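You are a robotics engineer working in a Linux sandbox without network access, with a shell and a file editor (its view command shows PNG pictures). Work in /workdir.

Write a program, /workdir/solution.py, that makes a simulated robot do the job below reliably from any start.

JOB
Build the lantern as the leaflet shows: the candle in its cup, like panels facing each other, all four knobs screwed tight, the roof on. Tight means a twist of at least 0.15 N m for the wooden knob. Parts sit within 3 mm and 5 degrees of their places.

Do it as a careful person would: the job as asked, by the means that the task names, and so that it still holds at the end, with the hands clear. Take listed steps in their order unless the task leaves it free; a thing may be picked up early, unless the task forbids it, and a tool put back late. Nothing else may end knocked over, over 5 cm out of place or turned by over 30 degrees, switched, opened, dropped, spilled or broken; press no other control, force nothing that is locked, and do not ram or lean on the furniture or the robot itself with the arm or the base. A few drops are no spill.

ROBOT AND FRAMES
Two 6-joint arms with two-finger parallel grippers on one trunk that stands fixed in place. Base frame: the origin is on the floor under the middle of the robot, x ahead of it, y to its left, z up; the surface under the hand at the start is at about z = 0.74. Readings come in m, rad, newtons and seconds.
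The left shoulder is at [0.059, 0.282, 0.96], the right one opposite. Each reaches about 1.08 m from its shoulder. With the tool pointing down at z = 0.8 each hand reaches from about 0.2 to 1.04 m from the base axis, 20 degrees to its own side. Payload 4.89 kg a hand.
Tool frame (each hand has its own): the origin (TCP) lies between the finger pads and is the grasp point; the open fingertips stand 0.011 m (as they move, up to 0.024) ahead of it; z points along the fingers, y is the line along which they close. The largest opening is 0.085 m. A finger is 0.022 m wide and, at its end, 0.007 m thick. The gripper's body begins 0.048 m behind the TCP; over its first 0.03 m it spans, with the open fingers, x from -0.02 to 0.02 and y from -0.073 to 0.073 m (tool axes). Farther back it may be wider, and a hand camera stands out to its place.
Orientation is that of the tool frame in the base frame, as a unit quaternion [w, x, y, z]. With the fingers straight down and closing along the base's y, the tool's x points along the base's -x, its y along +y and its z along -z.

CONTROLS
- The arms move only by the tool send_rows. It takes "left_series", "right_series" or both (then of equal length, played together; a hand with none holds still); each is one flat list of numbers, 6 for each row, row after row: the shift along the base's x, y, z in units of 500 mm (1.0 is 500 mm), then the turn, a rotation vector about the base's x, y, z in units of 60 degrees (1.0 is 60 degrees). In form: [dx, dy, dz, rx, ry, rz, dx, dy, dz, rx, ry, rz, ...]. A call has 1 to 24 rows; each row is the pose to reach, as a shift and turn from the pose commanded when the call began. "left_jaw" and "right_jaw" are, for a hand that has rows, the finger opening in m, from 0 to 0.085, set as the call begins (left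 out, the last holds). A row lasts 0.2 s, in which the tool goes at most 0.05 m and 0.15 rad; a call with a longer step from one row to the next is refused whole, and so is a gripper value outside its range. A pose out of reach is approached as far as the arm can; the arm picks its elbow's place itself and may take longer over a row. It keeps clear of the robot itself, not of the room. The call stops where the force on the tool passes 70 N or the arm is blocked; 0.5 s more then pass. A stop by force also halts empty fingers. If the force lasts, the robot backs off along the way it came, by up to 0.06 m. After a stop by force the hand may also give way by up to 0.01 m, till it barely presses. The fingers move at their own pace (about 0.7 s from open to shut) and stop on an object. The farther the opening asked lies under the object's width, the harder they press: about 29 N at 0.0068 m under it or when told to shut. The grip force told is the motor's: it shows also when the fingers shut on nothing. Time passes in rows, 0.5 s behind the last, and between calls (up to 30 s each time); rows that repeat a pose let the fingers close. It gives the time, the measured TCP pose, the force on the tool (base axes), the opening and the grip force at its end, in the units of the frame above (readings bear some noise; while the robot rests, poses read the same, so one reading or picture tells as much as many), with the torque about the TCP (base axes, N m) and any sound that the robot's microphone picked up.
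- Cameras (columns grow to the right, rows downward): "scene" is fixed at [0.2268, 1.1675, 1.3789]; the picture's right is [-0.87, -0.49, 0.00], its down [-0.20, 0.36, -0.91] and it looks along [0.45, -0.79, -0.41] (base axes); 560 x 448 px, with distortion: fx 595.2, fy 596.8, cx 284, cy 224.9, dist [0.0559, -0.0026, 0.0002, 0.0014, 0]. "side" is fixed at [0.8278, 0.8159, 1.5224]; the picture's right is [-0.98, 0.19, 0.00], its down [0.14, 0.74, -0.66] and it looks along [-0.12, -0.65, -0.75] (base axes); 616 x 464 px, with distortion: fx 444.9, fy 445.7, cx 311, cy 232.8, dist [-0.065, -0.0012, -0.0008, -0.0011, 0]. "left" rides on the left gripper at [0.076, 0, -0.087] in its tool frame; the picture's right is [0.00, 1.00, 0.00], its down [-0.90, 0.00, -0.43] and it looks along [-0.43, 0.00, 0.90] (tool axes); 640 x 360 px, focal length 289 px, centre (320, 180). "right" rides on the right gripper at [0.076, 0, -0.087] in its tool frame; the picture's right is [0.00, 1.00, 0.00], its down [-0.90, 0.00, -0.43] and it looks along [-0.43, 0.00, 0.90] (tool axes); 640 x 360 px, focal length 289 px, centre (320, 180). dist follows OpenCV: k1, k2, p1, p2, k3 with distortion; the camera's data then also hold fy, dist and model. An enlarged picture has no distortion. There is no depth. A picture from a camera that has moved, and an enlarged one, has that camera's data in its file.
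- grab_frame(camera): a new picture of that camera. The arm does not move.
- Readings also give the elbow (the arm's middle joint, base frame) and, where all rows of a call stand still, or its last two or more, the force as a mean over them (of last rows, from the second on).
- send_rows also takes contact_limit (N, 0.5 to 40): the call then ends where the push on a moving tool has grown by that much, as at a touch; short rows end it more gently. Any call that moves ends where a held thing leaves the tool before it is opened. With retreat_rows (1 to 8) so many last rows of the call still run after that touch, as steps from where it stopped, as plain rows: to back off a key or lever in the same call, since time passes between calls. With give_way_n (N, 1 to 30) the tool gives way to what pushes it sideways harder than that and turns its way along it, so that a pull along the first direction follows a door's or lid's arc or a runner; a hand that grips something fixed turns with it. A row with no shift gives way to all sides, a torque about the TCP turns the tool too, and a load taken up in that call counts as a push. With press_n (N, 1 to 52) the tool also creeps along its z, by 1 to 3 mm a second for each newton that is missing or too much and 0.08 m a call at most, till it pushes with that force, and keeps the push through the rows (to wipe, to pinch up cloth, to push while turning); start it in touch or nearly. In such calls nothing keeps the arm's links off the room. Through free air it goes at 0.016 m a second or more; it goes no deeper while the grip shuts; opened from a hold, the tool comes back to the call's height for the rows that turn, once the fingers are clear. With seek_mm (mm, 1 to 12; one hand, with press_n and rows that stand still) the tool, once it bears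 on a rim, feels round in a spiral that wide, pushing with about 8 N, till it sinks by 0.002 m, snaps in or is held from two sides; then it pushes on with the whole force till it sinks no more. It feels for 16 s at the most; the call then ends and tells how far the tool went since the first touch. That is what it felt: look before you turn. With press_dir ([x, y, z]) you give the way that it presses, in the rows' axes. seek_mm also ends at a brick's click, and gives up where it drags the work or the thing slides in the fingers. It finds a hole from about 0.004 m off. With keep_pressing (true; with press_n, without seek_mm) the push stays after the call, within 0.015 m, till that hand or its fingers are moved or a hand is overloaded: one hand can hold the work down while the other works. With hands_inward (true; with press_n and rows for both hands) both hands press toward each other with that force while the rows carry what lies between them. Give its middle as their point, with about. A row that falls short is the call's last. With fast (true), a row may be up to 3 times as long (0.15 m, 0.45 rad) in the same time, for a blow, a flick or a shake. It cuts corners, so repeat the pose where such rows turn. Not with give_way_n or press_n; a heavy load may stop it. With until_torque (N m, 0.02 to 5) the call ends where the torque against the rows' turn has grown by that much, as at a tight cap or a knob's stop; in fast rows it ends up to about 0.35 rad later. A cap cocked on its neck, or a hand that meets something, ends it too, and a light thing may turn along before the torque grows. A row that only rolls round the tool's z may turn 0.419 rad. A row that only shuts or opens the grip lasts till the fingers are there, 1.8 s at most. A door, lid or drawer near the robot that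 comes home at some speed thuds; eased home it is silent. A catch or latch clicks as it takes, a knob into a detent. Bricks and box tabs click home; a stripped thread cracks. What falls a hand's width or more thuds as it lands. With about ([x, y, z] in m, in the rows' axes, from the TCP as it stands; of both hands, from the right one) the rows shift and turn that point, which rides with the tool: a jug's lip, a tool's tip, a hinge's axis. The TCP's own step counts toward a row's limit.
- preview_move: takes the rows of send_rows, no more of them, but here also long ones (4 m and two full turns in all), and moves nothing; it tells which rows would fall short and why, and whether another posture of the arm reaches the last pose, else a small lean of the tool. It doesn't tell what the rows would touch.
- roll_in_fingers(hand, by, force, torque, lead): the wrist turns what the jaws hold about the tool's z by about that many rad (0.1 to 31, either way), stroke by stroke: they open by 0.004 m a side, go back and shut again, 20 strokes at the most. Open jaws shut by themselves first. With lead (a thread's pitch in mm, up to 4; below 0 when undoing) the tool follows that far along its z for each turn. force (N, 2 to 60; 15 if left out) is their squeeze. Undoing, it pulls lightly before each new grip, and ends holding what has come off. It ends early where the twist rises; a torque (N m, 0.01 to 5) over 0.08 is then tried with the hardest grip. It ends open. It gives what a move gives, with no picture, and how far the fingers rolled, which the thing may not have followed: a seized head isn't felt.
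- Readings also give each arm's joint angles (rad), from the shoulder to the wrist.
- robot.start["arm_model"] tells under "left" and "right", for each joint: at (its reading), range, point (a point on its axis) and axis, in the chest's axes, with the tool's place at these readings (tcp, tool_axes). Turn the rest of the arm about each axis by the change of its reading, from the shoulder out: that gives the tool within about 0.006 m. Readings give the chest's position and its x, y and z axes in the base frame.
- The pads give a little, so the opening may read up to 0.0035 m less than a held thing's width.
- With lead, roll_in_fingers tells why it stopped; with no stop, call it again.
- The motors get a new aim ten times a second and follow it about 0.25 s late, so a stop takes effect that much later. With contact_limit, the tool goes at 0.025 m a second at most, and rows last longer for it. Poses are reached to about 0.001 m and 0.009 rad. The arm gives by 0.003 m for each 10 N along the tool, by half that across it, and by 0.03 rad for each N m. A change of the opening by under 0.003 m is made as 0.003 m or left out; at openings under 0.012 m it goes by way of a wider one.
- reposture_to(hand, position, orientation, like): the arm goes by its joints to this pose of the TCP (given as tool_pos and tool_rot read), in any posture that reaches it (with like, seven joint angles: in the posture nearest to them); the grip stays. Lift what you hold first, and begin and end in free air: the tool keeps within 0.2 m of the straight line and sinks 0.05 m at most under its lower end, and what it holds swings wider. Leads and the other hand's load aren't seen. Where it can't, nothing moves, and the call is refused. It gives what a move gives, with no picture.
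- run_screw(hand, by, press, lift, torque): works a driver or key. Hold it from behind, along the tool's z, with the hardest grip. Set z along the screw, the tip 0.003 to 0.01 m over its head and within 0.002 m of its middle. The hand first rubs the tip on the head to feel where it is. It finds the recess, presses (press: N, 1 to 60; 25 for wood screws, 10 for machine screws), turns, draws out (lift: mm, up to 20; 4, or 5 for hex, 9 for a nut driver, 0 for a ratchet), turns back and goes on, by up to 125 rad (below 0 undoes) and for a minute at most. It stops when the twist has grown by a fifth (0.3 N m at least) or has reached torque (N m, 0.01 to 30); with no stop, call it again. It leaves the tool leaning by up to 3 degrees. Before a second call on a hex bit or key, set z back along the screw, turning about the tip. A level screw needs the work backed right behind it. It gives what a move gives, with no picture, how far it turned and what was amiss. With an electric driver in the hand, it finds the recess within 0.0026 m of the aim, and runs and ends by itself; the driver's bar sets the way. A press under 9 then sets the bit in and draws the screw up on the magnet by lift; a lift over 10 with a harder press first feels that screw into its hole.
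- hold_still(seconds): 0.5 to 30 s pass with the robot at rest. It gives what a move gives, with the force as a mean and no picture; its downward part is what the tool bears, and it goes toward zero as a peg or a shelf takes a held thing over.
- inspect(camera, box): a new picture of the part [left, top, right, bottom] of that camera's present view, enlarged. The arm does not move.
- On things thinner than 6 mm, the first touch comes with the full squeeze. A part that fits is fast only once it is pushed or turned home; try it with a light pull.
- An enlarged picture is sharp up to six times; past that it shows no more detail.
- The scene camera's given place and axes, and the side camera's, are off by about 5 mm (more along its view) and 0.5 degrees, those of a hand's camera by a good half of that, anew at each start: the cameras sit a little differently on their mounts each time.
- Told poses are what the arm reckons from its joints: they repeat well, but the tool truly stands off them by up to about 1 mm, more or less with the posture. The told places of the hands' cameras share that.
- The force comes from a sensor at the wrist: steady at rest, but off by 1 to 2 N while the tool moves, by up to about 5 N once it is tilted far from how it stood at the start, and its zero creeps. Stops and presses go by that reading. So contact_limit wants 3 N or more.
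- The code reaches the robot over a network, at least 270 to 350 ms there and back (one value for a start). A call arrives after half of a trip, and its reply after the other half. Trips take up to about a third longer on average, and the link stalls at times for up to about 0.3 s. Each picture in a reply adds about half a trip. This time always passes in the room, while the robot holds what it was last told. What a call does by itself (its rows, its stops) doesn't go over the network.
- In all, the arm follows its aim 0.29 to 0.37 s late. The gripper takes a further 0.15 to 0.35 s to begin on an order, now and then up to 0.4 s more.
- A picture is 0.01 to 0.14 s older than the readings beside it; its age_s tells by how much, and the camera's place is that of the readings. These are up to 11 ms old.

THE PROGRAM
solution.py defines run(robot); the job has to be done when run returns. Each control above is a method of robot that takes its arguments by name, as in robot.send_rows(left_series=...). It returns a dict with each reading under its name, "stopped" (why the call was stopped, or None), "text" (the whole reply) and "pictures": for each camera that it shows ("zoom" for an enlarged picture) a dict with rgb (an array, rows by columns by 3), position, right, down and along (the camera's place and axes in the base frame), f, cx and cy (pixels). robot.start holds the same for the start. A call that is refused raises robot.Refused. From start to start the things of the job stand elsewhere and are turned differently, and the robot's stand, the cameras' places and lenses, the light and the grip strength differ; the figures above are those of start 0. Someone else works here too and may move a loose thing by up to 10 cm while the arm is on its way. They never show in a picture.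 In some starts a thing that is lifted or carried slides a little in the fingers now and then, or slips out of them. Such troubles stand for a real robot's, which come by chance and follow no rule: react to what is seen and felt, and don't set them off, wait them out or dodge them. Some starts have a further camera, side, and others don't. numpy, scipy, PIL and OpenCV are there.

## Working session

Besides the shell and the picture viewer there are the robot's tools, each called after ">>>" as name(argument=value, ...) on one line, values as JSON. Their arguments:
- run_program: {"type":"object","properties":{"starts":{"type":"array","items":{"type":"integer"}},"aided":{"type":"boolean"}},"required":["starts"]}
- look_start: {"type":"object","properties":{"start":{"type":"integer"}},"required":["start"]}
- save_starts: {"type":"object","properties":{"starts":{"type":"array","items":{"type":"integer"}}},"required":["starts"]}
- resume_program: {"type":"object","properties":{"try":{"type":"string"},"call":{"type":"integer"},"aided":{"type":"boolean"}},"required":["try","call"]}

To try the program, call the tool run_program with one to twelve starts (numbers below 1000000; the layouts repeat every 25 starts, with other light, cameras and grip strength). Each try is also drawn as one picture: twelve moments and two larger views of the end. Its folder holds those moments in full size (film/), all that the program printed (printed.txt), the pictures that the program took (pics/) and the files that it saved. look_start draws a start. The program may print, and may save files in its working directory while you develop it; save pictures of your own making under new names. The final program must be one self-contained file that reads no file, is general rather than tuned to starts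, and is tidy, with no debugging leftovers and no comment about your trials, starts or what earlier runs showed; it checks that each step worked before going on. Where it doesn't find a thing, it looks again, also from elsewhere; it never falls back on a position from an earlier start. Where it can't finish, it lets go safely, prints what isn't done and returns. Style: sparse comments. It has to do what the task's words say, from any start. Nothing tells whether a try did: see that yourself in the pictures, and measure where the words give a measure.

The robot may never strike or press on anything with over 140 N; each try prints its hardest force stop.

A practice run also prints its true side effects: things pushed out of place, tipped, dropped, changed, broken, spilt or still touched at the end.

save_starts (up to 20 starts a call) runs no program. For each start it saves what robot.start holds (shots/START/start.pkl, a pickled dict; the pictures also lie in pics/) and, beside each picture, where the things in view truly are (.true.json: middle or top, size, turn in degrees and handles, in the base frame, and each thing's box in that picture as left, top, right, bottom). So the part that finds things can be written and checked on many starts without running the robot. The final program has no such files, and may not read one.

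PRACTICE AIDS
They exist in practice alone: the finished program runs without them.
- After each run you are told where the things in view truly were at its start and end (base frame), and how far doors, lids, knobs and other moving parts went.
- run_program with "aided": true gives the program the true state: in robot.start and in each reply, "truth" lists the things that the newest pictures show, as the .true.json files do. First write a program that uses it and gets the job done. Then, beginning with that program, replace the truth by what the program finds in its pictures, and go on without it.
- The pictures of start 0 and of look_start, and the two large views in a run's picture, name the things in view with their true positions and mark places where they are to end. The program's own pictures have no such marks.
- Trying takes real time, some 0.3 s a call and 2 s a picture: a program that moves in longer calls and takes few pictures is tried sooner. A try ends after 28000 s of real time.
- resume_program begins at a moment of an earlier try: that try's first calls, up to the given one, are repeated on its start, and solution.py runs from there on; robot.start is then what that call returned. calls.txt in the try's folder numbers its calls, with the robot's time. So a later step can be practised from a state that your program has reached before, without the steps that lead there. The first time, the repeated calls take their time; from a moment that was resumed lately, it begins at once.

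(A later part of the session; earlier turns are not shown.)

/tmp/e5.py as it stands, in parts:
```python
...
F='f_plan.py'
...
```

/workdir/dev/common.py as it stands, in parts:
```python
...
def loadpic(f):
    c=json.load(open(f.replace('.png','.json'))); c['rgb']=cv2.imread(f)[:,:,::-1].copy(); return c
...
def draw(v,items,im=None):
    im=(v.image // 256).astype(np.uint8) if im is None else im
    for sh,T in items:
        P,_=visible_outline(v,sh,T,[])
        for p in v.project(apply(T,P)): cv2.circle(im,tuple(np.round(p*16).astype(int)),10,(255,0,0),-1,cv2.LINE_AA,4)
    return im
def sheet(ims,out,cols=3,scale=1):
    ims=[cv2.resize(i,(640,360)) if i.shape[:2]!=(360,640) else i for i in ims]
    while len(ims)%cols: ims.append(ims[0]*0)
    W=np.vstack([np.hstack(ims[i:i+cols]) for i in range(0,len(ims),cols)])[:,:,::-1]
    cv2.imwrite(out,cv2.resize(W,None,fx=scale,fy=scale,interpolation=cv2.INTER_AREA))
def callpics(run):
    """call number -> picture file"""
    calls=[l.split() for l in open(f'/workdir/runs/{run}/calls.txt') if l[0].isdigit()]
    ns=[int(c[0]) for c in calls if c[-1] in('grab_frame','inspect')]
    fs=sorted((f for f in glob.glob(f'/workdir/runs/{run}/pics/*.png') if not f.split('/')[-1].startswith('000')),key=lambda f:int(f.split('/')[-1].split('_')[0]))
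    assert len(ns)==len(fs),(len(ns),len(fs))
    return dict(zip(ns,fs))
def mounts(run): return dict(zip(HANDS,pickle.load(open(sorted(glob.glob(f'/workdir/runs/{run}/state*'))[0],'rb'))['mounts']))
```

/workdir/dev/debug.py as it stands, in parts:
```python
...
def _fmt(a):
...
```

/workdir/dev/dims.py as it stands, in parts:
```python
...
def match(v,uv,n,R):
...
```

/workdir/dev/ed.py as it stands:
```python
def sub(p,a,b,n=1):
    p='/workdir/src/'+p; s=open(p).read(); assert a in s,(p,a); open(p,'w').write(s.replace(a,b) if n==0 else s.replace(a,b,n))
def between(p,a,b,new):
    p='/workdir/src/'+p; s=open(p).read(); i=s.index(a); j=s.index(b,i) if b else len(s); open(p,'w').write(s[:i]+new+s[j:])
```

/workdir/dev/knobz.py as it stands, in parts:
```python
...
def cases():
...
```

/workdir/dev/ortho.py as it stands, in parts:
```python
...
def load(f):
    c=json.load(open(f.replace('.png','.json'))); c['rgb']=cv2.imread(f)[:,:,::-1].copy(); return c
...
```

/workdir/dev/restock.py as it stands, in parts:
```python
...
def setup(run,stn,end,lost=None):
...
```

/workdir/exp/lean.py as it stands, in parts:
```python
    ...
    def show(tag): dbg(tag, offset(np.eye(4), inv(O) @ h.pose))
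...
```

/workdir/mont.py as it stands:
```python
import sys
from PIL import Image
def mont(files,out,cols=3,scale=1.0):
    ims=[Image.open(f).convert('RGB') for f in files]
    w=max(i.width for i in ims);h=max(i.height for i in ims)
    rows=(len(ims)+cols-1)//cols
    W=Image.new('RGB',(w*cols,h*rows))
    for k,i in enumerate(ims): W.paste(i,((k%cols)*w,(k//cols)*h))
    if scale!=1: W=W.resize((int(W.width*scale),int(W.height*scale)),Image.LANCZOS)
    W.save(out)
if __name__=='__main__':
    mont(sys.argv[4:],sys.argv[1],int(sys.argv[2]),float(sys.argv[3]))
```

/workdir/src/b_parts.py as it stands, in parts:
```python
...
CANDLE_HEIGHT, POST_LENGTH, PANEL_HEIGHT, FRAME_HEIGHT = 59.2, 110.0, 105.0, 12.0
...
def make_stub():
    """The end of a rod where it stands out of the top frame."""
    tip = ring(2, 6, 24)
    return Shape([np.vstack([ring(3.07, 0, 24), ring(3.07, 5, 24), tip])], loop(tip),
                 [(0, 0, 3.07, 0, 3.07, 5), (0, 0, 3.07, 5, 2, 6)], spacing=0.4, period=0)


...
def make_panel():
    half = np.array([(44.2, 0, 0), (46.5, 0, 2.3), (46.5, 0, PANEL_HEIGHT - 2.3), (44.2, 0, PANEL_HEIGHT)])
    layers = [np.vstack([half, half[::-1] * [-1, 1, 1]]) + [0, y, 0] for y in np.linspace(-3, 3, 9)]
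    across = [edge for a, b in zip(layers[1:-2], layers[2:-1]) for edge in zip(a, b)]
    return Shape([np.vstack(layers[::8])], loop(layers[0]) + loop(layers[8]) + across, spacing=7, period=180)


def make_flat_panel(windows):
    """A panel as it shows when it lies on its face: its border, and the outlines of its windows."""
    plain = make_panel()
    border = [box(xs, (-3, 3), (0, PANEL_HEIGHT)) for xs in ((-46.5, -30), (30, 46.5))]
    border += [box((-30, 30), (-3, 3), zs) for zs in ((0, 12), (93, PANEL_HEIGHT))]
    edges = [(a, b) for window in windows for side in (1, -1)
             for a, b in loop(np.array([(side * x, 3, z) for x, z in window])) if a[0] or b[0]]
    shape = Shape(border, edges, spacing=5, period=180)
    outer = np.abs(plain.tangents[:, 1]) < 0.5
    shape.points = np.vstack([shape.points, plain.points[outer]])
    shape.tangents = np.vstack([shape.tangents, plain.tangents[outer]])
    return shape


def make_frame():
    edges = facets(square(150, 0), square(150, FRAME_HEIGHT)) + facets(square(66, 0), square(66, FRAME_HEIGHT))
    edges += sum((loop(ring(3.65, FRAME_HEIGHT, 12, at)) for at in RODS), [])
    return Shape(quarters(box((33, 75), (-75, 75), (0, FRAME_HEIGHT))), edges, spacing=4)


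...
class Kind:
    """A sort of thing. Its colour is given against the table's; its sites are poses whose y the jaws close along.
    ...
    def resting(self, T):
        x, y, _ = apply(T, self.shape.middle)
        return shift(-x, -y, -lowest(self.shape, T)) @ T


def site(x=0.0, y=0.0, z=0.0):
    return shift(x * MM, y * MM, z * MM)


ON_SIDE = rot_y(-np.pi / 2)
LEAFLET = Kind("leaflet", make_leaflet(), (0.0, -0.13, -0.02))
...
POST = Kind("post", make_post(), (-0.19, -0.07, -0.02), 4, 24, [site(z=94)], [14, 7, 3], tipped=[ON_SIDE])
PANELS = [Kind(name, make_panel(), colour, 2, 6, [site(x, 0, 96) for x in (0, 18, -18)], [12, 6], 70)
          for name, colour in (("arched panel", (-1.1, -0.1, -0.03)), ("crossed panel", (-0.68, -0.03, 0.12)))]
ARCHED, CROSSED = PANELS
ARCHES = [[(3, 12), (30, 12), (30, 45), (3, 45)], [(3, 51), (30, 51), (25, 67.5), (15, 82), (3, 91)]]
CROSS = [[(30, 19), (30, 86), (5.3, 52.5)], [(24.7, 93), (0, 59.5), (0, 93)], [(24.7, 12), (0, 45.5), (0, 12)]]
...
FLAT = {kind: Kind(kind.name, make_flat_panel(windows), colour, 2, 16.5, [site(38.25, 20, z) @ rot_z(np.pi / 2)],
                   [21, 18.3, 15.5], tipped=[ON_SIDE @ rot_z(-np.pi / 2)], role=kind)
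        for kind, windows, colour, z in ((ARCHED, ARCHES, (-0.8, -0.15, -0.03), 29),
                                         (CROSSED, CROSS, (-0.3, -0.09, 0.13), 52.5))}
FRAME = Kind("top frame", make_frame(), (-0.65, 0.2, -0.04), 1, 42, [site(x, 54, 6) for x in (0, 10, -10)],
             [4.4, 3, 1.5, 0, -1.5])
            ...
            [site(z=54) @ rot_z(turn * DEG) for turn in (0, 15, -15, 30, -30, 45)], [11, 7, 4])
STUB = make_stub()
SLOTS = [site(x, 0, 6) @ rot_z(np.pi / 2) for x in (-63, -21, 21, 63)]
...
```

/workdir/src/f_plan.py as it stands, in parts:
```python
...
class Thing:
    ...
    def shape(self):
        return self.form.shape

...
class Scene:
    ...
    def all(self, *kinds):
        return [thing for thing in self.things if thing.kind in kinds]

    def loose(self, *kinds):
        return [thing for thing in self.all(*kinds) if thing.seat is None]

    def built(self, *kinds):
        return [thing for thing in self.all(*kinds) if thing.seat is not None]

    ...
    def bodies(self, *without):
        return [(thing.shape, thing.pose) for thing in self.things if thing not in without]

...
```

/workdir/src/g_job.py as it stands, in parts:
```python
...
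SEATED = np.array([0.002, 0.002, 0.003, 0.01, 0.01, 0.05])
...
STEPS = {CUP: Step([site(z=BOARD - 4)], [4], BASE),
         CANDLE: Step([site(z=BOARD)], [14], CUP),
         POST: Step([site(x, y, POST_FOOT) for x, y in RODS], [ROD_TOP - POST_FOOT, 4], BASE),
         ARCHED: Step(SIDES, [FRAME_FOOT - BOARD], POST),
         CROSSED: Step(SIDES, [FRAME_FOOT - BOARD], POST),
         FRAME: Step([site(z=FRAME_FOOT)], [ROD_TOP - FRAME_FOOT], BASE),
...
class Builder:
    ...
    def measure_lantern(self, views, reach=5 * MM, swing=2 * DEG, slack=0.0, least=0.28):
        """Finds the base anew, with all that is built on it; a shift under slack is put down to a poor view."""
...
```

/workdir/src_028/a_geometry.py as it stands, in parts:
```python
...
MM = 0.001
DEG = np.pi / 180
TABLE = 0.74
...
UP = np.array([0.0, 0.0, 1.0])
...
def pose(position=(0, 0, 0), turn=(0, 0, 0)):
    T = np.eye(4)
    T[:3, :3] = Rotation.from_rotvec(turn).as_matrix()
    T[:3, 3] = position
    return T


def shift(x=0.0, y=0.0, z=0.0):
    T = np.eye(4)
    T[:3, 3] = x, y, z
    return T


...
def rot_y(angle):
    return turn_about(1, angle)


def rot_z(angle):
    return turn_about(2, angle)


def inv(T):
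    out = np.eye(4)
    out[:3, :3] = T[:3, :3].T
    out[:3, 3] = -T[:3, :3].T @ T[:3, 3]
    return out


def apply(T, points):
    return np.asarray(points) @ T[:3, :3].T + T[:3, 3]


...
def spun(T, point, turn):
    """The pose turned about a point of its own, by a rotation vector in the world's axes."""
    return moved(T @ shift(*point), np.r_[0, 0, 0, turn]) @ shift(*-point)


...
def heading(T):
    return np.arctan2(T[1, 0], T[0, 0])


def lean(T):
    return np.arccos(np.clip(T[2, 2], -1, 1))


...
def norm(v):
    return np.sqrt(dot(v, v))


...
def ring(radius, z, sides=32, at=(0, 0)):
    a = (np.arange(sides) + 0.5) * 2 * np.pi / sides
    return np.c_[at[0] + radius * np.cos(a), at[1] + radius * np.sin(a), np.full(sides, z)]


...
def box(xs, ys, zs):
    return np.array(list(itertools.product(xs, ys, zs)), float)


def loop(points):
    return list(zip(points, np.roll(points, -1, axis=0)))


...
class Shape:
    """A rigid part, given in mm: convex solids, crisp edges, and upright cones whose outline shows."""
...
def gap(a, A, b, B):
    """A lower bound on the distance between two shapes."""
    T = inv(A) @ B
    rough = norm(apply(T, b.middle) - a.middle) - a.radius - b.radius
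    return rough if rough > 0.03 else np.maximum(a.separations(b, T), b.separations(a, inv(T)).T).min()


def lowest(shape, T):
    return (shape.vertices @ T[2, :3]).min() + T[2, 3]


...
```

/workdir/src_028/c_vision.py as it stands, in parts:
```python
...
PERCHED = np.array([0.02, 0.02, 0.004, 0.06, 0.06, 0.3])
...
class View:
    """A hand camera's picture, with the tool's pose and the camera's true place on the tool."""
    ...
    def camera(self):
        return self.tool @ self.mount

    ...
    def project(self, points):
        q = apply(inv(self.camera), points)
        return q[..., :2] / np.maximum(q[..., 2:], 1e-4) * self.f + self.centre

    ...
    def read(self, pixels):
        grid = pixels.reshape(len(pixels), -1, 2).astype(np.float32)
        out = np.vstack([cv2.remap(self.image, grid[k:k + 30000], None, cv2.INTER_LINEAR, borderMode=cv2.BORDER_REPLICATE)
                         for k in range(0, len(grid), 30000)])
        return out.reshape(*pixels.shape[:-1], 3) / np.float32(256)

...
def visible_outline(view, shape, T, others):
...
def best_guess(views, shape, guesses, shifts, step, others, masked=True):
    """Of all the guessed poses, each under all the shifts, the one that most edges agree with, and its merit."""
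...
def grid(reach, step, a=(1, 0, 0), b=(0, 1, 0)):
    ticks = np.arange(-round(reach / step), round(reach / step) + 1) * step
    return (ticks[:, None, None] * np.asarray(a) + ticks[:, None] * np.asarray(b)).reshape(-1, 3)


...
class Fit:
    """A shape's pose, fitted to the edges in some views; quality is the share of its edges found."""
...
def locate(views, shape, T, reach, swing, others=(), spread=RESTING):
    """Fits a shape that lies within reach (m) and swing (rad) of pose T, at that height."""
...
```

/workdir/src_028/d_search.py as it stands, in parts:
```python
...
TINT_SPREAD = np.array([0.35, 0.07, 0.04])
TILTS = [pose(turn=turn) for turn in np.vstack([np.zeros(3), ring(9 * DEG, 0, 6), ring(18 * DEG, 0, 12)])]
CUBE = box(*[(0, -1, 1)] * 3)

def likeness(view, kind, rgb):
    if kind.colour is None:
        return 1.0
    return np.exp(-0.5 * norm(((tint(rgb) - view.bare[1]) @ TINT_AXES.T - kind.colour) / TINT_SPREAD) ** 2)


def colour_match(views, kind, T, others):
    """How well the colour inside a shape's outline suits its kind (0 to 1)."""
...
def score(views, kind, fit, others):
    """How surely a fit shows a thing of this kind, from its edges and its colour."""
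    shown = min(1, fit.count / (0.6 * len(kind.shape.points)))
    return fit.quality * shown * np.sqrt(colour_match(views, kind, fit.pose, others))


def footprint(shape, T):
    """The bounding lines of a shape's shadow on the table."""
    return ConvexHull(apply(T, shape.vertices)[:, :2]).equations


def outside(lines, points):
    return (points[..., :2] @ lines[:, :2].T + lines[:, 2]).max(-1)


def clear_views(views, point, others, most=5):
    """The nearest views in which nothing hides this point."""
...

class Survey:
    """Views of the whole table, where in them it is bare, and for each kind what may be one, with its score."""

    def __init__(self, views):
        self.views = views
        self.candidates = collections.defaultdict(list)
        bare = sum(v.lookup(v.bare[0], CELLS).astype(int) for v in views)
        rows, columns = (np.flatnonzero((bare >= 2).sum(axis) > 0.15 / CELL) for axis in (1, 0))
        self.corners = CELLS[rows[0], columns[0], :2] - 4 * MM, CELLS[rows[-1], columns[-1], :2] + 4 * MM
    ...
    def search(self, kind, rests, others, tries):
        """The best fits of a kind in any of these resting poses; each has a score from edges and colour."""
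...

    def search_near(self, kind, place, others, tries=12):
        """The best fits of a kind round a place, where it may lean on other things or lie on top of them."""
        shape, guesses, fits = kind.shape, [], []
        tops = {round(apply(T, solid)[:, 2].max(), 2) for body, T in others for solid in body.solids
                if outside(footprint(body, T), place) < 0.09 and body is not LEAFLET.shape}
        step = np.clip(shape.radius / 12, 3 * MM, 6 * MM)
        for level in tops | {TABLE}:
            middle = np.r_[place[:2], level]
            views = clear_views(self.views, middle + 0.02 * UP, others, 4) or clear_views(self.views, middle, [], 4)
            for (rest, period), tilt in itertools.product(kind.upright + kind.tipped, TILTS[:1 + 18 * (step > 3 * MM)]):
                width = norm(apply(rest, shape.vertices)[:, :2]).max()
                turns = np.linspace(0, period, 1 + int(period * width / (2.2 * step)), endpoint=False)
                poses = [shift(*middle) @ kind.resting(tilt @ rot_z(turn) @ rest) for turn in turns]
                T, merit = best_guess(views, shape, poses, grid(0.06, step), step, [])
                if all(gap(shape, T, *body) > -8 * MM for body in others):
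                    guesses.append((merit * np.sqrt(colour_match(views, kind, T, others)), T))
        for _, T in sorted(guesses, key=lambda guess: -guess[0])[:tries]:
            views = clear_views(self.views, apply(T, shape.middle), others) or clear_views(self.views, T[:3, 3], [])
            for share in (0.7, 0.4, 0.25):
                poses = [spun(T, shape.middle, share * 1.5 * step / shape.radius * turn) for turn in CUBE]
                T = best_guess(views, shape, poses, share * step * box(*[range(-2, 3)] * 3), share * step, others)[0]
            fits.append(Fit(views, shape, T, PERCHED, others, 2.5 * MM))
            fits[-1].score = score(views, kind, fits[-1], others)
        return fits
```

View /workdir/m1.png

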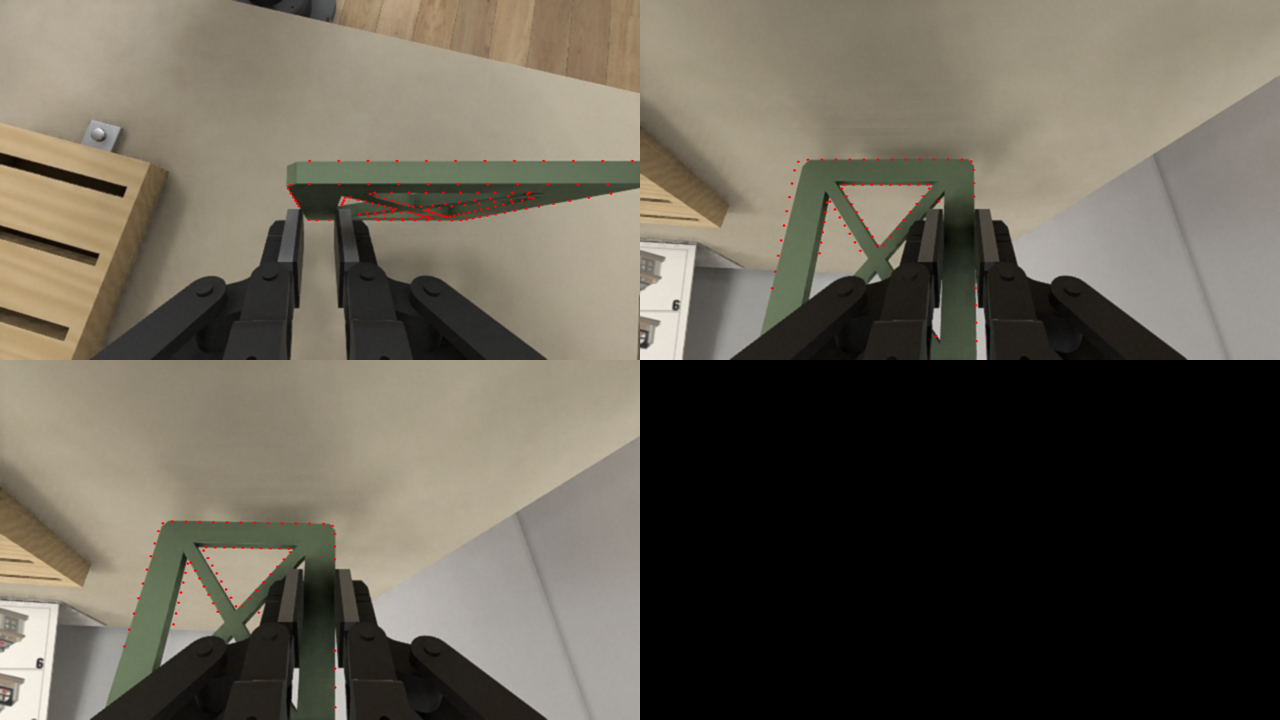

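```bash
cd /workdir; grep -h "measure arched panel.* t90" runs/0*/log.txt | head; grep -l "measure arched panel.* t90" runs/0*/log.txt; cat > /tmp/rect.py <<'EOF'
exec(open('/workdir/dev/restock.py').read().split("if __name__")[0])
def rect(v,T,S=5):
    xs,zs=np.meshgrid(np.arange(-60,60,1/S),np.arange(115,-10,-1/S))
    P=apply(T,np.dstack([xs,0*xs+3,zs])*MM); im=v.read(v.project(P)).astype(np.uint8)
    return np.ascontiguousarray(im)
def over(im,F,S=5):
    for p in F.shape.points/MM:
        if p[1]>2.9: cv2.circle(im,(int((p[0]+60)*S*16),int((115-p[2])*S*16)),20,(255,0,0),-1,cv2.LINE_AA,4)
    return im
if __name__=='__main__':
  run='030_start85'; P=callpics(run); M=mounts(run); F=FLAT[CROSSED]; ims=[]
  for n,c in ((450,(0.70,0.41)),(510,(0.737,0.413))):
    v=View(loadpic(P[n]),M['left'],0.0224)
    f=locate([v],F.shape,shift(*c,TABLE)@F.tipped[0][0],0.07,np.pi/2); print(_fmt(f.pose),f.quality)
    ims.append(over(rect(v,f.pose),F))
  cv2.imwrite('m1.png',np.hstack(ims)[:,:,::-1])
EOF
python3 /tmp/rect.py
```

```text
(748.9 424.0 743.2|-74.4 t90.0) 0.5713773253154489
(777.4 393.8 742.7|-95.7 t90.0) 0.5792131749582374
```

View /workdir/m1.png

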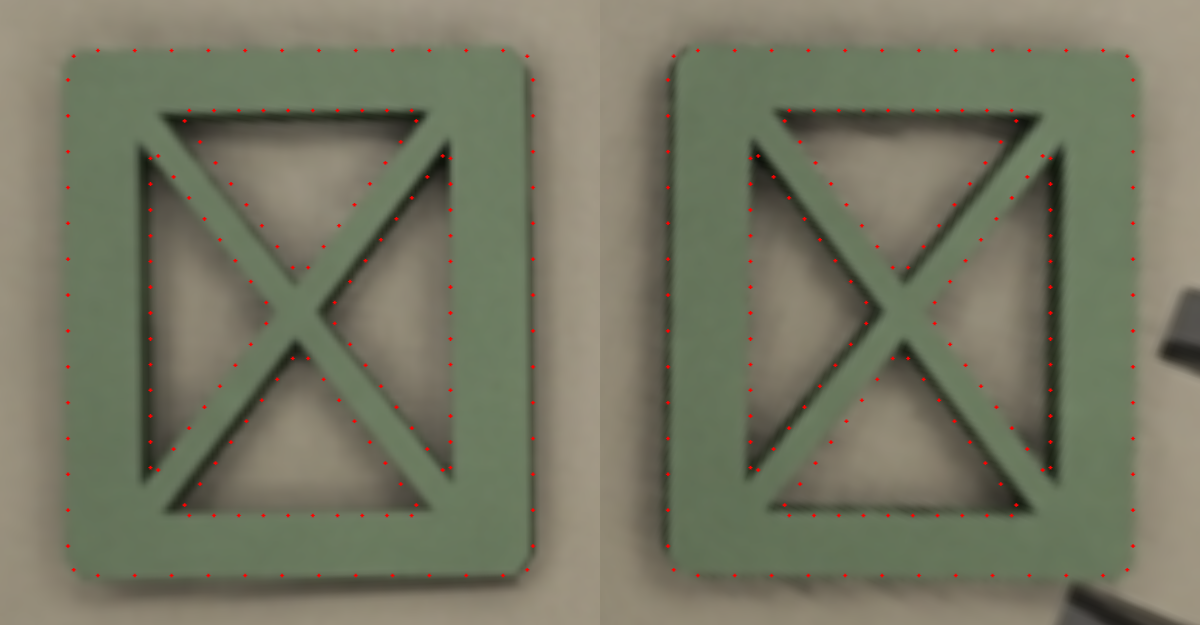

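```bash
cd /workdir; grep "found arched panel .* t9[0-9].*toppled 0.[3-9]" runs/0*/log.txt | head; grep -A12 "SETBACK the arched" runs/024_start47/log.txt runs/030_start81/log.txt | grep -v " rows" | head;  grep "arched panel" runs/024_start47/log.txt runs/030_start81/log.txt | grep -v "slot\|standing 0.[0-2]" | cut -c1-190 | tail -42
```

```text
runs/024_start47/log.txt:#204 SETBACK the arched panel slipped out of the fingers
--
runs/030_start81/log.txt:#239 SETBACK the arched panel slipped out of the fingers
runs/024_start47/log.txt:#204 SETBACK the arched panel slipped out of the fingers
runs/024_start47/log.txt:#243   found arched panel (812.2 162.6 746.9|90.6 t0.1) standing 0.54
runs/024_start47/log.txt:#243   found arched panel (896.3 163.2 746.6|89.7 t0.1) standing 0.49
runs/024_start47/log.txt:#243 ===== arched panel cpu 58 rss 301
runs/024_start47/log.txt:#243 plan arched panel left (812.3 162.7 855.3|90.6 t0.1) -> (733.1 50.9 875.5|169.0 t0.0) 0.04
runs/024_start47/log.txt:#246   measure arched panel (812.3 163.0 746.6|90.2 t0.1) <0.05 0.37 -0.29|0.01 -0.00 -0.39> q 0.68 n 69
runs/024_start47/log.txt:#256   grip arched panel <0.89 -0.11 -1.62|0.03 -0.10 0.03> q 0.60 0.57 n 100
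runs/024_start47/log.txt:#265   check arched panel <0.37 0.59 -1.50|0.02 0.17 0.06> q 0.76 0.57 n 37
runs/024_start47/log.txt:#265 ===== arched panel cpu 59 rss 329
runs/024_start47/log.txt:#265 plan arched panel left (896.5 163.3 855.1|89.7 t0.1) -> (712.1 -55.4 876.9|169.0 t0.1) 0.06
runs/024_start47/log.txt:#267   measure arched panel (896.1 163.4 746.2|90.0 t0.1) <-0.18 0.26 -0.43|0.01 -0.00 0.26> q 0.76 n 66
runs/024_start47/log.txt:#277   grip arched panel <1.15 -0.06 -2.04|0.00 -0.14 0.01> q 0.62 0.59 n 100
runs/024_start47/log.txt:#287   check arched panel <-1.15 -0.02 -0.44|0.01 0.05 0.16> q 0.57 0.48 n 42
runs/030_start81/log.txt:#0 cwd /workdir/runs/030_start81 [('cup', 1, 0.59, 20, 64), ('arched panel', 1, 0.49, 0, 84), ('roof', 1, 0.12, 0, 202)]
runs/030_start81/log.txt:#42   found arched panel (761.5 115.6 745.8|89.9 t0.1) standing 0.53
runs/030_start81/log.txt:#42   found arched panel (845.5 116.5 745.9|89.5 t0.1) standing 0.4
runs/030_start81/log.txt:#111   found arched panel (761.7 115.9 745.7|89.9 t0.1) standing 0.58
runs/030_start81/log.txt:#111   found arched panel (846.1 115.9 745.0|90.0 t0.1) standing 0.57
runs/030_start81/log.txt:#230 ===== arched panel cpu 63 rss 343
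runs/030_start81/log.txt:#230 plan arched panel left (761.7 115.8 854.1|89.9 t0.1) -> (665.8 -98.7 874.5|149.4 t0.1) 0.04
runs/030_start81/log.txt:#232   measure arched panel (762.0 115.1 745.2|90.0 t0.1) <0.26 -0.81 -0.42|0.01 0.00 0.13> q 0.69 n 72
runs/030_start81/log.txt:#237 INJECT arched panel (714.4 11.7 910.6|115.2 t0.6)
runs/030_start81/log.txt:#239 SETBACK the arched panel slipped out of the fingers
runs/030_start81/log.txt:#276   found arched panel (846.3 116.3 745.0|89.9 t0.1) standing 0.53
runs/030_start81/log.txt:#276   check arched panel <-1.00 -0.45 15.07|-0.22 0.16 0.44> q 0.30 0.30 n 238
runs/030_start81/log.txt:#276   check arched panel <1.13 -2.54 15.37|-0.14 0.05 -0.22> q 0.28 0.28 n 284
runs/030_start81/log.txt:#276   check arched panel <0.16 2.06 -0.10|0.07 -0.19 -0.97> q 0.31 0.28 n 152
runs/030_start81/log.txt:#276   check arched panel <1.79 -1.89 16.04|-0.11 0.01 -0.73> q 0.30 0.30 n 264
runs/030_start81/log.txt:#276   found arched panel (713.4 8.1 766.0|117.1 t0.4) perched 0.49
runs/030_start81/log.txt:#276 ===== arched panel cpu 127 rss 343
runs/030_start81/log.txt:#276 plan arched panel left (713.0 8.7 874.5|117.1 t0.4) -> (665.3 -98.3 874.8|149.4 t0.1) 0.04
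runs/030_start81/log.txt:#279   measure arched panel (713.7 8.3 766.1|117.0 t0.6) <0.32 0.11 0.10|-0.19 -0.02 -0.10> q 0.66 n 90
runs/030_start81/log.txt:#287   grip arched panel <-0.27 0.09 -0.37|-0.05 0.86 0.04> q 0.67 0.62 n 114
runs/030_start81/log.txt:#305   check arched panel <-1.86 0.73 0.62|-0.13 -0.05 0.21> q 0.85 0.63 n 45
runs/030_start81/log.txt:#305 ===== arched panel cpu 129 rss 345
runs/030_start81/log.txt:#305 plan arched panel left (846.3 116.2 853.4|89.9 t0.1) -> (720.7 -5.6 875.2|149.1 t0.1) 0.05
runs/030_start81/log.txt:#307   measure arched panel (846.3 115.2 744.6|90.0 t0.1) <-0.06 -1.14 -0.35|0.02 -0.01 0.12> q 0.73 n 83
runs/030_start81/log.txt:#316   grip arched panel <0.66 0.14 -1.45|-0.10 0.56 0.04> q 0.67 0.64 n 114
runs/030_start81/log.txt:#337   grip arched panel <0.15 -0.11 -0.16|0.10 -0.19 0.04> q 0.63 0.63 n 108
runs/030_start81/log.txt:#357   grip arched panel <-0.35 0.03 0.08|-0.04 0.04 -0.08> q 0.68 0.68 n 114
runs/030_start81/log.txt:#370   check arched panel <-2.03 1.67 13.92|-0.12 0.08 -0.28> q 0.58 0.58 n 45
runs/030_start81/log.txt:#373   check arched panel <0.87 -0.00 -0.61|-0.02 -0.00 -0.70> q 0.58 0.33 n 69
```

```bash
cd /workdir; cat > /tmp/rect2.py <<'EOF'
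exec(open('/tmp/rect.py').read().split("if __name__=='__main__':\n  run")[0])
F=FLAT[ARCHED]; cands=[]
for run,stn,end in (('030_start76',224,270),('030_start76',224,308),('030_start81',305,276)):
  b,sv=setup(run,stn,end)
  for t in b.scene.all(ARCHED):
    if run.endswith('76') and t.seat is None: continue
    for v in sv.views:
      for T in (t.pose,t.pose@rot_z(np.pi)):
        e=apply(inv(T),v.camera[:3,3])-[0,0,0.05]
        P=visible_outline(v,F.shape,T,b.scene.bodies(t))[0]
        if e[1]>0: cands.append((e[1]/norm(e)**2*len(P),v,T,b.scene.bodies(t)))
cands.sort(key=lambda c:-c[0]); ims=[]
for m,v,T,o in cands[:2]:
    f=Fit([v],ARCHED.shape,T,SEATED,o); print(m,f.quality); ims.append(over(rect(v,f.pose),F))
cv2.imwrite('m1.png',np.hstack(ims)[:,:,::-1])
EOF
python3 /tmp/rect2.py
```

```text
167.35040020077872 0.5852851663725067
159.20677051790804 0.7116469941039375
```

View /workdir/m1.png

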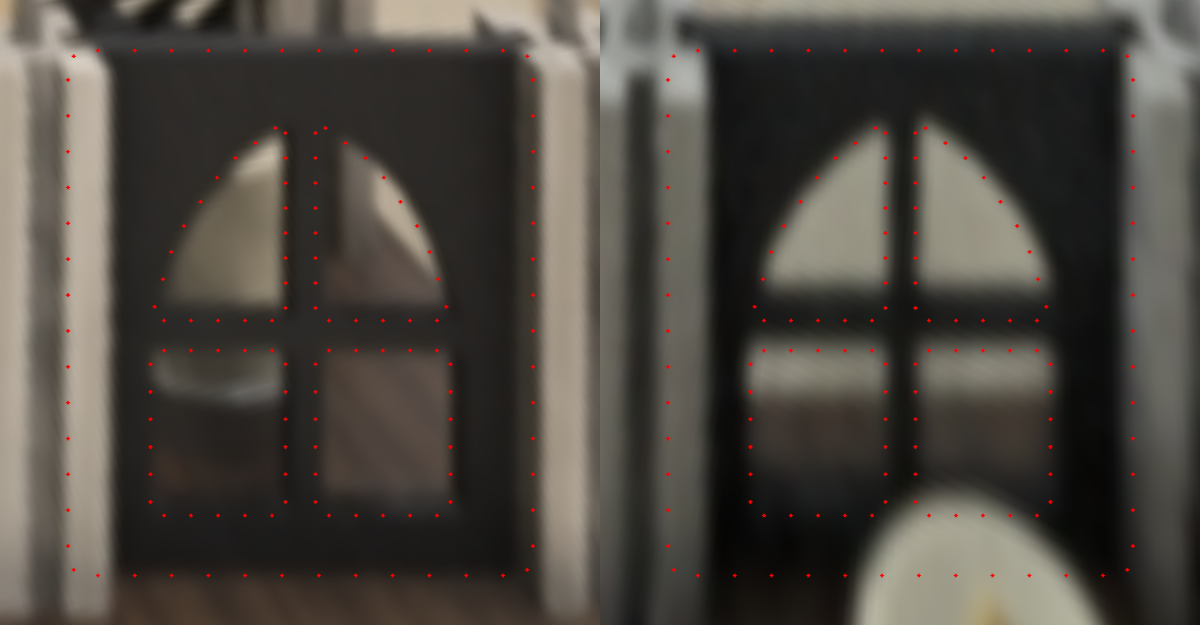

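```bash
cd /workdir; cat > dev/cases.py <<'EOF'
"""lists slip cases: run, state, end call of the survey, kind, hint, what was found"""
import glob,re,os,json
out=[]
for d in sorted(glob.glob('/workdir/runs/0[2-9]*_start*')):
    if not os.path.exists(d+'/log.txt') or int(d.split('/')[-1][:3])<23: continue
    L=open(d+'/log.txt').read().split('\n')
    if not L[0].startswith('#0'): continue
    states=sorted(int(f[-8:-4]) for f in glob.glob(d+'/state*.pkl'))
    for i,l in enumerate(L):
        m=re.match(r'#(\d+) SETBACK the (.*) slipped',l)
        if not m or m[2]=='base': continue
        n,kind=int(m[1]),m[2]
        rows=[x for x in L[max(0,i-6):i] if re.match(r'#\d+ [LR] \(',x)]
        hint=[float(v) for v in re.search(r'\((\S+) (\S+) (\S+?)\|',rows[-1]).groups()]
        f=next((x for x in L[i:] if ' found ' in x or ' slot ' in x),None)
        if not f: continue
        end=int(f.split()[0][1:])
        found=[x for x in L[i:] if x.startswith(f'#{end} ') and f'found {kind}' in x]
        per=[x for x in found if 'perched' in x]
        st=max([s for s in states if s<=n],default=None)
        if per and st:
            nxt=next((x for x in L[i:] if f'measure {kind}' in x),'')
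            print(d.split('/')[-1],st,end,kind,hint,'|',per[0].split('found '+kind)[1],'|',nxt.split('measure '+kind)[-1].split('<')[0], nxt[-12:])
            out.append((d.split('/')[-1],st,end,kind,hint))
json.dump(out,open('/workdir/dev/cases.json','w'))
EOF
python3 dev/cases.py
```

```text
027_start52 298 350 top frame [691.5, 21.8, 941.0] |  (729.1 73.9 888.5|3.3 t12.1) perched 0.19 |  (728.8 73.7 888.8|3.3 t12.2)  q 0.76 n 263
027_start52 503 551 roof [685.8, 74.7, 991.9] |  (688.5 53.5 883.8|14.2 t0.2) perched 0.66 |  (688.5 53.6 883.7|14.7 t0.1)  q 0.69 n 202
027_start53 200 246 arched panel [761.6, 55.2, 1019.5] |  (775.0 70.9 766.3|139.4 t0.3) perched 0.47 |  (775.3 70.6 765.6|139.5 t0.6)   q 0.75 n 75
027_start54 270 318 crossed panel [642.3, 160.4, 1019.6] |  (877.9 325.8 756.3|92.2 t5.6) perched 0.26 |  
027_start58 273 324 top frame [656.0, -27.7, 940.9] |  (711.8 -73.4 892.3|53.4 t0.0) perched 0.63 |  (711.1 -74.2 891.4|53.4 t0.1)  q 0.67 n 284
027_start58 367 414 knob [775.6, -51.0, 944.7] |  (787.8 -65.6 886.9|7.2 t0.7) perched 0.41 |  (788.9 -64.7 886.6|6.8 t1.4)  q 0.70 n 148
027_start59 136 183 post [713.2, 95.5, 1022.4] |  (704.7 102.1 767.3|52.0 t0.5) perched 0.65 |  (704.2 102.3 768.4|52.6 t0.1)  q 0.84 n 365
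027_start60 471 520 roof [698.9, -32.3, 979.4] |  (698.3 -45.3 882.1|-2.6 t6.4) perched 0.5 |  (698.3 -45.8 882.4|-2.8 t6.6)  q 0.72 n 197
027_start64 364 414 top frame [741.5, -14.2, 942.3] |  (769.7 -197.3 757.2|0.8 t12.1) perched 0.63 |  
027_start65 286 332 crossed panel [783.3, 48.1, 1018.6] |  (871.1 36.4 750.5|-119.3 t78.3) perched 0.48 |  (870.8 36.3 750.4|-119.4 t78.7)  q 0.40 n 158
027_start65 538 586 roof [722.1, -2.1, 1003.3] |  (725.3 -19.8 884.4|-3.3 t0.5) perched 0.52 |  (725.8 -20.8 885.9|-3.4 t0.3)  q 0.74 n 199
029_start68 264 310 crossed panel [754.8, 116.8, 1020.8] |  (705.5 143.5 743.0|174.9 t74.8) perched 0.45 |  (705.8 144.8 743.1|174.4 t76.2)  q 0.38 n 110
030_start76 224 270 arched panel [804.1, 54.1, 1023.6] |  (765.7 71.5 782.6|172.2 t15.7) perched 0.25 |  
030_start80 409 458 knob [608.9, -17.0, 942.5] |  (620.0 -70.8 858.0|168.1 t12.0) perched 0.11 |  (799.6 -464.0 742.3|22.9 t0.0)  q 0.82 n 144
030_start81 64 111 cup [672.9, -106.0, 937.4] |  (666.1 -100.3 767.1|-2.3 t0.6) perched 0.59 |  (666.6 -100.3 767.1|-2.3 t0.3)  q 0.76 n 108
030_start81 230 276 arched panel [711.9, -2.0, 1019.3] |  (713.4 8.1 766.0|117.1 t0.4) perched 0.49 |  (713.7 8.3 766.1|117.0 t0.6)   q 0.66 n 90
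030_start82 311 361 top frame [692.9, -0.3, 941.5] |  (694.6 -75.3 891.2|-3.3 t0.3) perched 0.51 |  (694.6 -75.7 891.7|-3.2 t0.0)  q 0.73 n 288
030_start83 295 341 crossed panel [779.4, 57.4, 1019.2] |  (875.8 -37.7 727.8|132.8 t1.5) perched 0.32 |  (887.5 114.4 744.8|90.1 t0.1)   q 0.66 n 64
030_start84 91 142 post [645.9, 82.2, 1021.1] |  (1031.0 -10.9 742.2|-12.3 t85.1) perched 0.35 |  (812.8 359.4 740.9|58.3 t0.1)  q 0.78 n 369
030_start85 384 431 crossed panel [801.8, 20.0, 1018.9] |  (740.0 60.1 746.7|-164.1 t77.8) perched 0.55 |  (740.2 62.4 746.9|-163.9 t77.7)  q 0.46 n 178
```

```bash
cd /workdir; python3 - <<'EOF'
exec(open('dev/ed.py').read())
b='b_parts.py'
between(b,'def make_flat_panel(windows):','def make_frame():','''def make_open_panel(windows):
    """A panel with its windows, through which a finger fits; only those of the near face show."""
    plain = make_panel()
    edges = [(a, b) for window in windows for side in (1, -1) for y in (3, -3)
             for a, b in loop(np.array([(side * x, y, z) for x, z in window])) if a[0] or b[0]]
    seen = Shape([plain.vertices / MM], edges, spacing=5)
    outer = np.abs(plain.tangents[:, 1]) < 0.5
    seen.points, seen.tangents = np.vstack([seen.points, plain.points[outer]]), np.vstack([seen.tangents, plain.tangents[outer]])
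    shape = Shape([box(xs, (-3, 3), (0, PANEL_HEIGHT)) for xs in ((-46.5, -31), (31, 46.5))]
                  + [box((-31, 31), (-3, 3), zs) for zs in ((0, 12.5), (92.5, PANEL_HEIGHT))], period=180)
    shape.points, shape.outline = seen.points[::2], seen.outline
    return shape


''')
between(b,'ARCHES = [[','FRAME = Kind(','''ARCHES = [[(2.7, 12.5), (31, 12.5), (31, 45.8), (2.7, 45.8)], [(2.7, 51.3), (30.5, 51.3), (25.5, 68), (15, 82.5), (2.7, 91.5)]]
CROSS = [[(31, 18.3), (31, 86.7), (4.2, 52.5)], [(27, 92.5), (0, 57.8), (0, 92.5)], [(27, 12.5), (0, 47.2), (0, 12.5)]]
# A flat panel is taken across its border; the high site keeps a leaning finger's lower corner in the middle of a window.
FLAT = {kind: Kind(kind.name, make_open_panel(windows), colour, 2, 15.5, [site(38.75, 20, z) @ rot_z(np.pi / 2)],
                   [21, 18.3, 15.5], tipped=[ON_SIDE @ rot_z(-np.pi / 2)], role=kind)
        for kind, windows, colour, z in ((ARCHED, ARCHES, (-0.8, -0.15, -0.03), 29),
                                         (CROSSED, CROSS, (-0.3, -0.09, 0.13), 52.5))}
ASKEW = {kind: Kind(kind.name, FLAT[kind].shape, kind.colour, 2, 6,
                    [site(x, 0, z) for x, z in ((0, 96), (38, 52.5), (38, 96), (38, 9), (0, 9))],
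                    [12, 6], tipped=[ON_SIDE], role=kind) for kind in PANELS}
''')
sub(b,'STUB = make_stub()','''REVERSIBLE = POST, CROSSED, FRAME
STUB = make_stub()''')
open('src/'+b,'a').write('''

def form_at(kind, T):
    """The form by which a thing at this pose is seen and held."""
    if kind not in PANELS or lean(T) < 12 * DEG:
        return kind
    return (FLAT if abs(T[2, 1]) > 0.75 else ASKEW)[kind]
''')
d='d_search.py'
sub(d,'TILTS = [pose(turn=turn) for turn in np.vstack([np.zeros(3), ring(9 * DEG, 0, 6), ring(18 * DEG, 0, 12)])]\n','')
s=open('src/'+d).read()
s=s[:s.index('    def search_near(')]+'''    def search_near(self, kind, place, others, tries=16):
        """The best fits of a kind round a place, where it may lean on other things or lie on top of them."""
        shape, guesses, fits = kind.shape, [], []
        step = np.clip(shape.radius / 12, 3.5 * MM, 6 * MM)
        tops = {round(apply(T, solid)[:, 2].max(), 2) for body, T in others for solid in body.solids
                if outside(footprint(body, T), place) < 0.09 and body is not LEAFLET.shape}
        for level in tops | {TABLE}:
            middle = np.r_[place[:2], level]
            views = clear_views(self.views, middle + 0.03 * UP, others, 4) or clear_views(self.views, middle, [], 4)
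            coloured = [edges_of(view, kind) for view in views]
            for rests in attitudes(kind, 2.4 * step):
                poses = [shift(*middle) @ rest for rest in rests]
                T, merit = best_guess(coloured, shape, poses, grid(0.075, step), step, [])
                if all(gap(shape, T, *body) > -8 * MM for body in others):
                    guesses.append((merit * np.sqrt(colour_match(views, kind, T, others)), T))
        for _, T in sorted(guesses, key=lambda guess: -guess[0])[:tries]:
            views = clear_views(self.views, apply(T, shape.middle), others) or clear_views(self.views, T[:3, 3], [])
            for share in (0.7, 0.4, 0.25):
                poses = [spun(T, shape.middle, share * 1.5 * step / shape.radius * turn) for turn in CUBE]
                T = best_guess(views, shape, poses, share * step * box(*[range(-2, 3)] * 3), share * step, others)[0]
            fit = Fit(views, shape, T, PERCHED, others, 2.5 * MM)
            fit.score = score(views, kind, fit, others)
            fits += [fit] * bool(lowest(shape, fit.pose) > TABLE - 5 * MM)
        return fits
'''
s=s.replace('class Survey:','''def edges_of(view, kind):
    """The view with only those edges left that border on the kind's colour."""
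    suits = cv2.dilate(np.sqrt(likeness(view, kind, view.image / 256)), np.ones((5, 5)))
    view = copy.copy(view)
    view.edges = view.edges * suits[..., None]
    return view


def attitudes(kind, step):
    """All the ways a kind may lie, a step (m) apart at its rim, in sets that differ only in their heading."""
    shape = kind.shape
    quarter = int(np.ceil(np.pi / 2 * shape.radius / step))
    spins = 2 * int(np.ceil(shape.period * norm(shape.vertices[:, :2]).max() / step / 2)) or 1
    for pitch in np.arange(1 + quarter * (1 if kind.role in REVERSIBLE else 2)) * np.pi / 2 / quarter:
        turns = np.linspace(0, 2 * np.pi, 1 + int(4 * quarter * np.sin(pitch)), endpoint=False)
        for spin in np.arange(spins) * shape.period / spins:
            rest = kind.resting(rot_y(pitch) @ rot_z(spin))
            yield [rot_z(turn) @ rest for turn in turns]


class Survey:''')
open('src/'+d,'w').write(s)
EOF
cat > dev/perch.py <<'EOF'
"""perch.py [case numbers]: search_near on the logged slips"""
exec(open('/workdir/dev/restock.py').read().split("if __name__")[0])
cases=json.load(open('/workdir/dev/cases.json')); KINDS={k.name:k for k in STEPS}
for i in map(int,sys.argv[1:]):
    run,st,end,name,hint=cases[i]; kind=KINDS[name]
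    b,sv=setup(run,st,end); sc=b.scene
    L=open(f'/workdir/runs/{run}/log.txt').read()
    plan=re.findall(rf'#(\d+) +measure {name} \((\S+) (\S+) (\S+?)\|',L); plan=[p for p in plan if int(p[0])<end][-1]
    lost=min(sc.loose(kind),key=lambda t:norm(t.pose[:2,3]/MM-np.array(plan[1:3],float))); sc.things.remove(lost)
    if sc.built(*STEPS): b.measure_lantern(sv.views[::-1][:18:2],0.02,5*DEG,least=0.1)
    t0=time.process_time()
    fits=sorted(sv.search_near(ASKEW.get(kind,kind),np.array(hint)*MM,sc.bodies()),key=lambda f:-f.score)
    print(i,run,name,'%.0fs'%(time.process_time()-t0),*[f'{_fmt(f.pose)} {f.score:.2f} |' for f in fits[:4]],flush=True)
    if fits:
        vs=clear_views(sv.views,apply(fits[0].pose,kind.shape.middle),[],4)
        sheet([draw(v,[(ASKEW.get(kind,kind).shape,fits[0].pose)]) for v in vs],f'/tmp/perch{i}.png',2)
EOF
(timeout 550 python3 dev/perch.py 12 11 17 19 > /tmp/p1.txt 2>&1 &); timeout 550 python3 dev/perch.py 2 3 9 15 0; sleep 3; cat /tmp/p1.txt
```

```text
2 027_start53 arched panel 123s (737.5 98.4 825.1|-120.4 t89.3) 0.39 | (777.0 77.4 848.2|-37.9 t2.1) 0.38 | (775.7 68.1 764.7|-40.8 t1.5) 0.36 | (775.3 70.3 871.2|139.5 t0.4) 0.34 |
3 027_start54 crossed panel 113s (697.9 246.2 790.6|48.5 t86.5) 0.02 | (730.6 174.8 781.7|131.1 t14.2) 0.01 | (727.1 176.8 785.5|130.6 t4.5) 0.01 | (768.3 152.3 923.4|163.4 t78.3) 0.01 |
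9 027_start65 crossed panel 141s (783.0 89.2 770.9|60.4 t101.2) 0.47 | (871.0 35.9 751.1|-119.4 t78.8) 0.45 | (871.1 36.0 751.0|-119.4 t78.7) 0.45 | (871.1 36.0 751.0|-119.4 t78.7) 0.45 |
12 030_start76 arched panel 245s (782.3 88.5 758.9|-63.8 t41.6) 0.37 | (782.3 88.4 759.0|-63.8 t41.7) 0.37 | (782.3 88.4 759.0|-63.8 t41.7) 0.37 | (781.6 88.7 760.4|-62.5 t41.0) 0.32 |
11 029_start68 crossed panel 95s (705.5 143.4 743.1|175.1 t75.2) 0.27 | (705.5 143.4 743.1|175.1 t75.2) 0.27 | (705.5 143.4 743.1|175.1 t75.2) 0.27 | (705.5 143.4 743.1|175.1 t75.2) 0.27 |
17 030_start83 crossed panel 131s (818.6 5.8 797.2|95.7 t91.9) 0.27 | (892.1 -73.9 783.6|-120.9 t86.3) 0.27 | (904.4 -66.7 785.0|-72.7 t83.6) 0.26 | (899.7 -59.6 789.6|-82.1 t78.0) 0.24 |
```

```bash
cd /workdir; cat /tmp/p1.txt | tail -1; python3 mont.py m1.png 1 1 /tmp/perch2.png /tmp/perch9.png
```

```text
17 030_start83 crossed panel 131s (818.6 5.8 797.2|95.7 t91.9) 0.27 | (892.1 -73.9 783.6|-120.9 t86.3) 0.27 | (904.4 -66.7 785.0|-72.7 t83.6) 0.26 | (899.7 -59.6 789.6|-82.1 t78.0) 0.24 |
```

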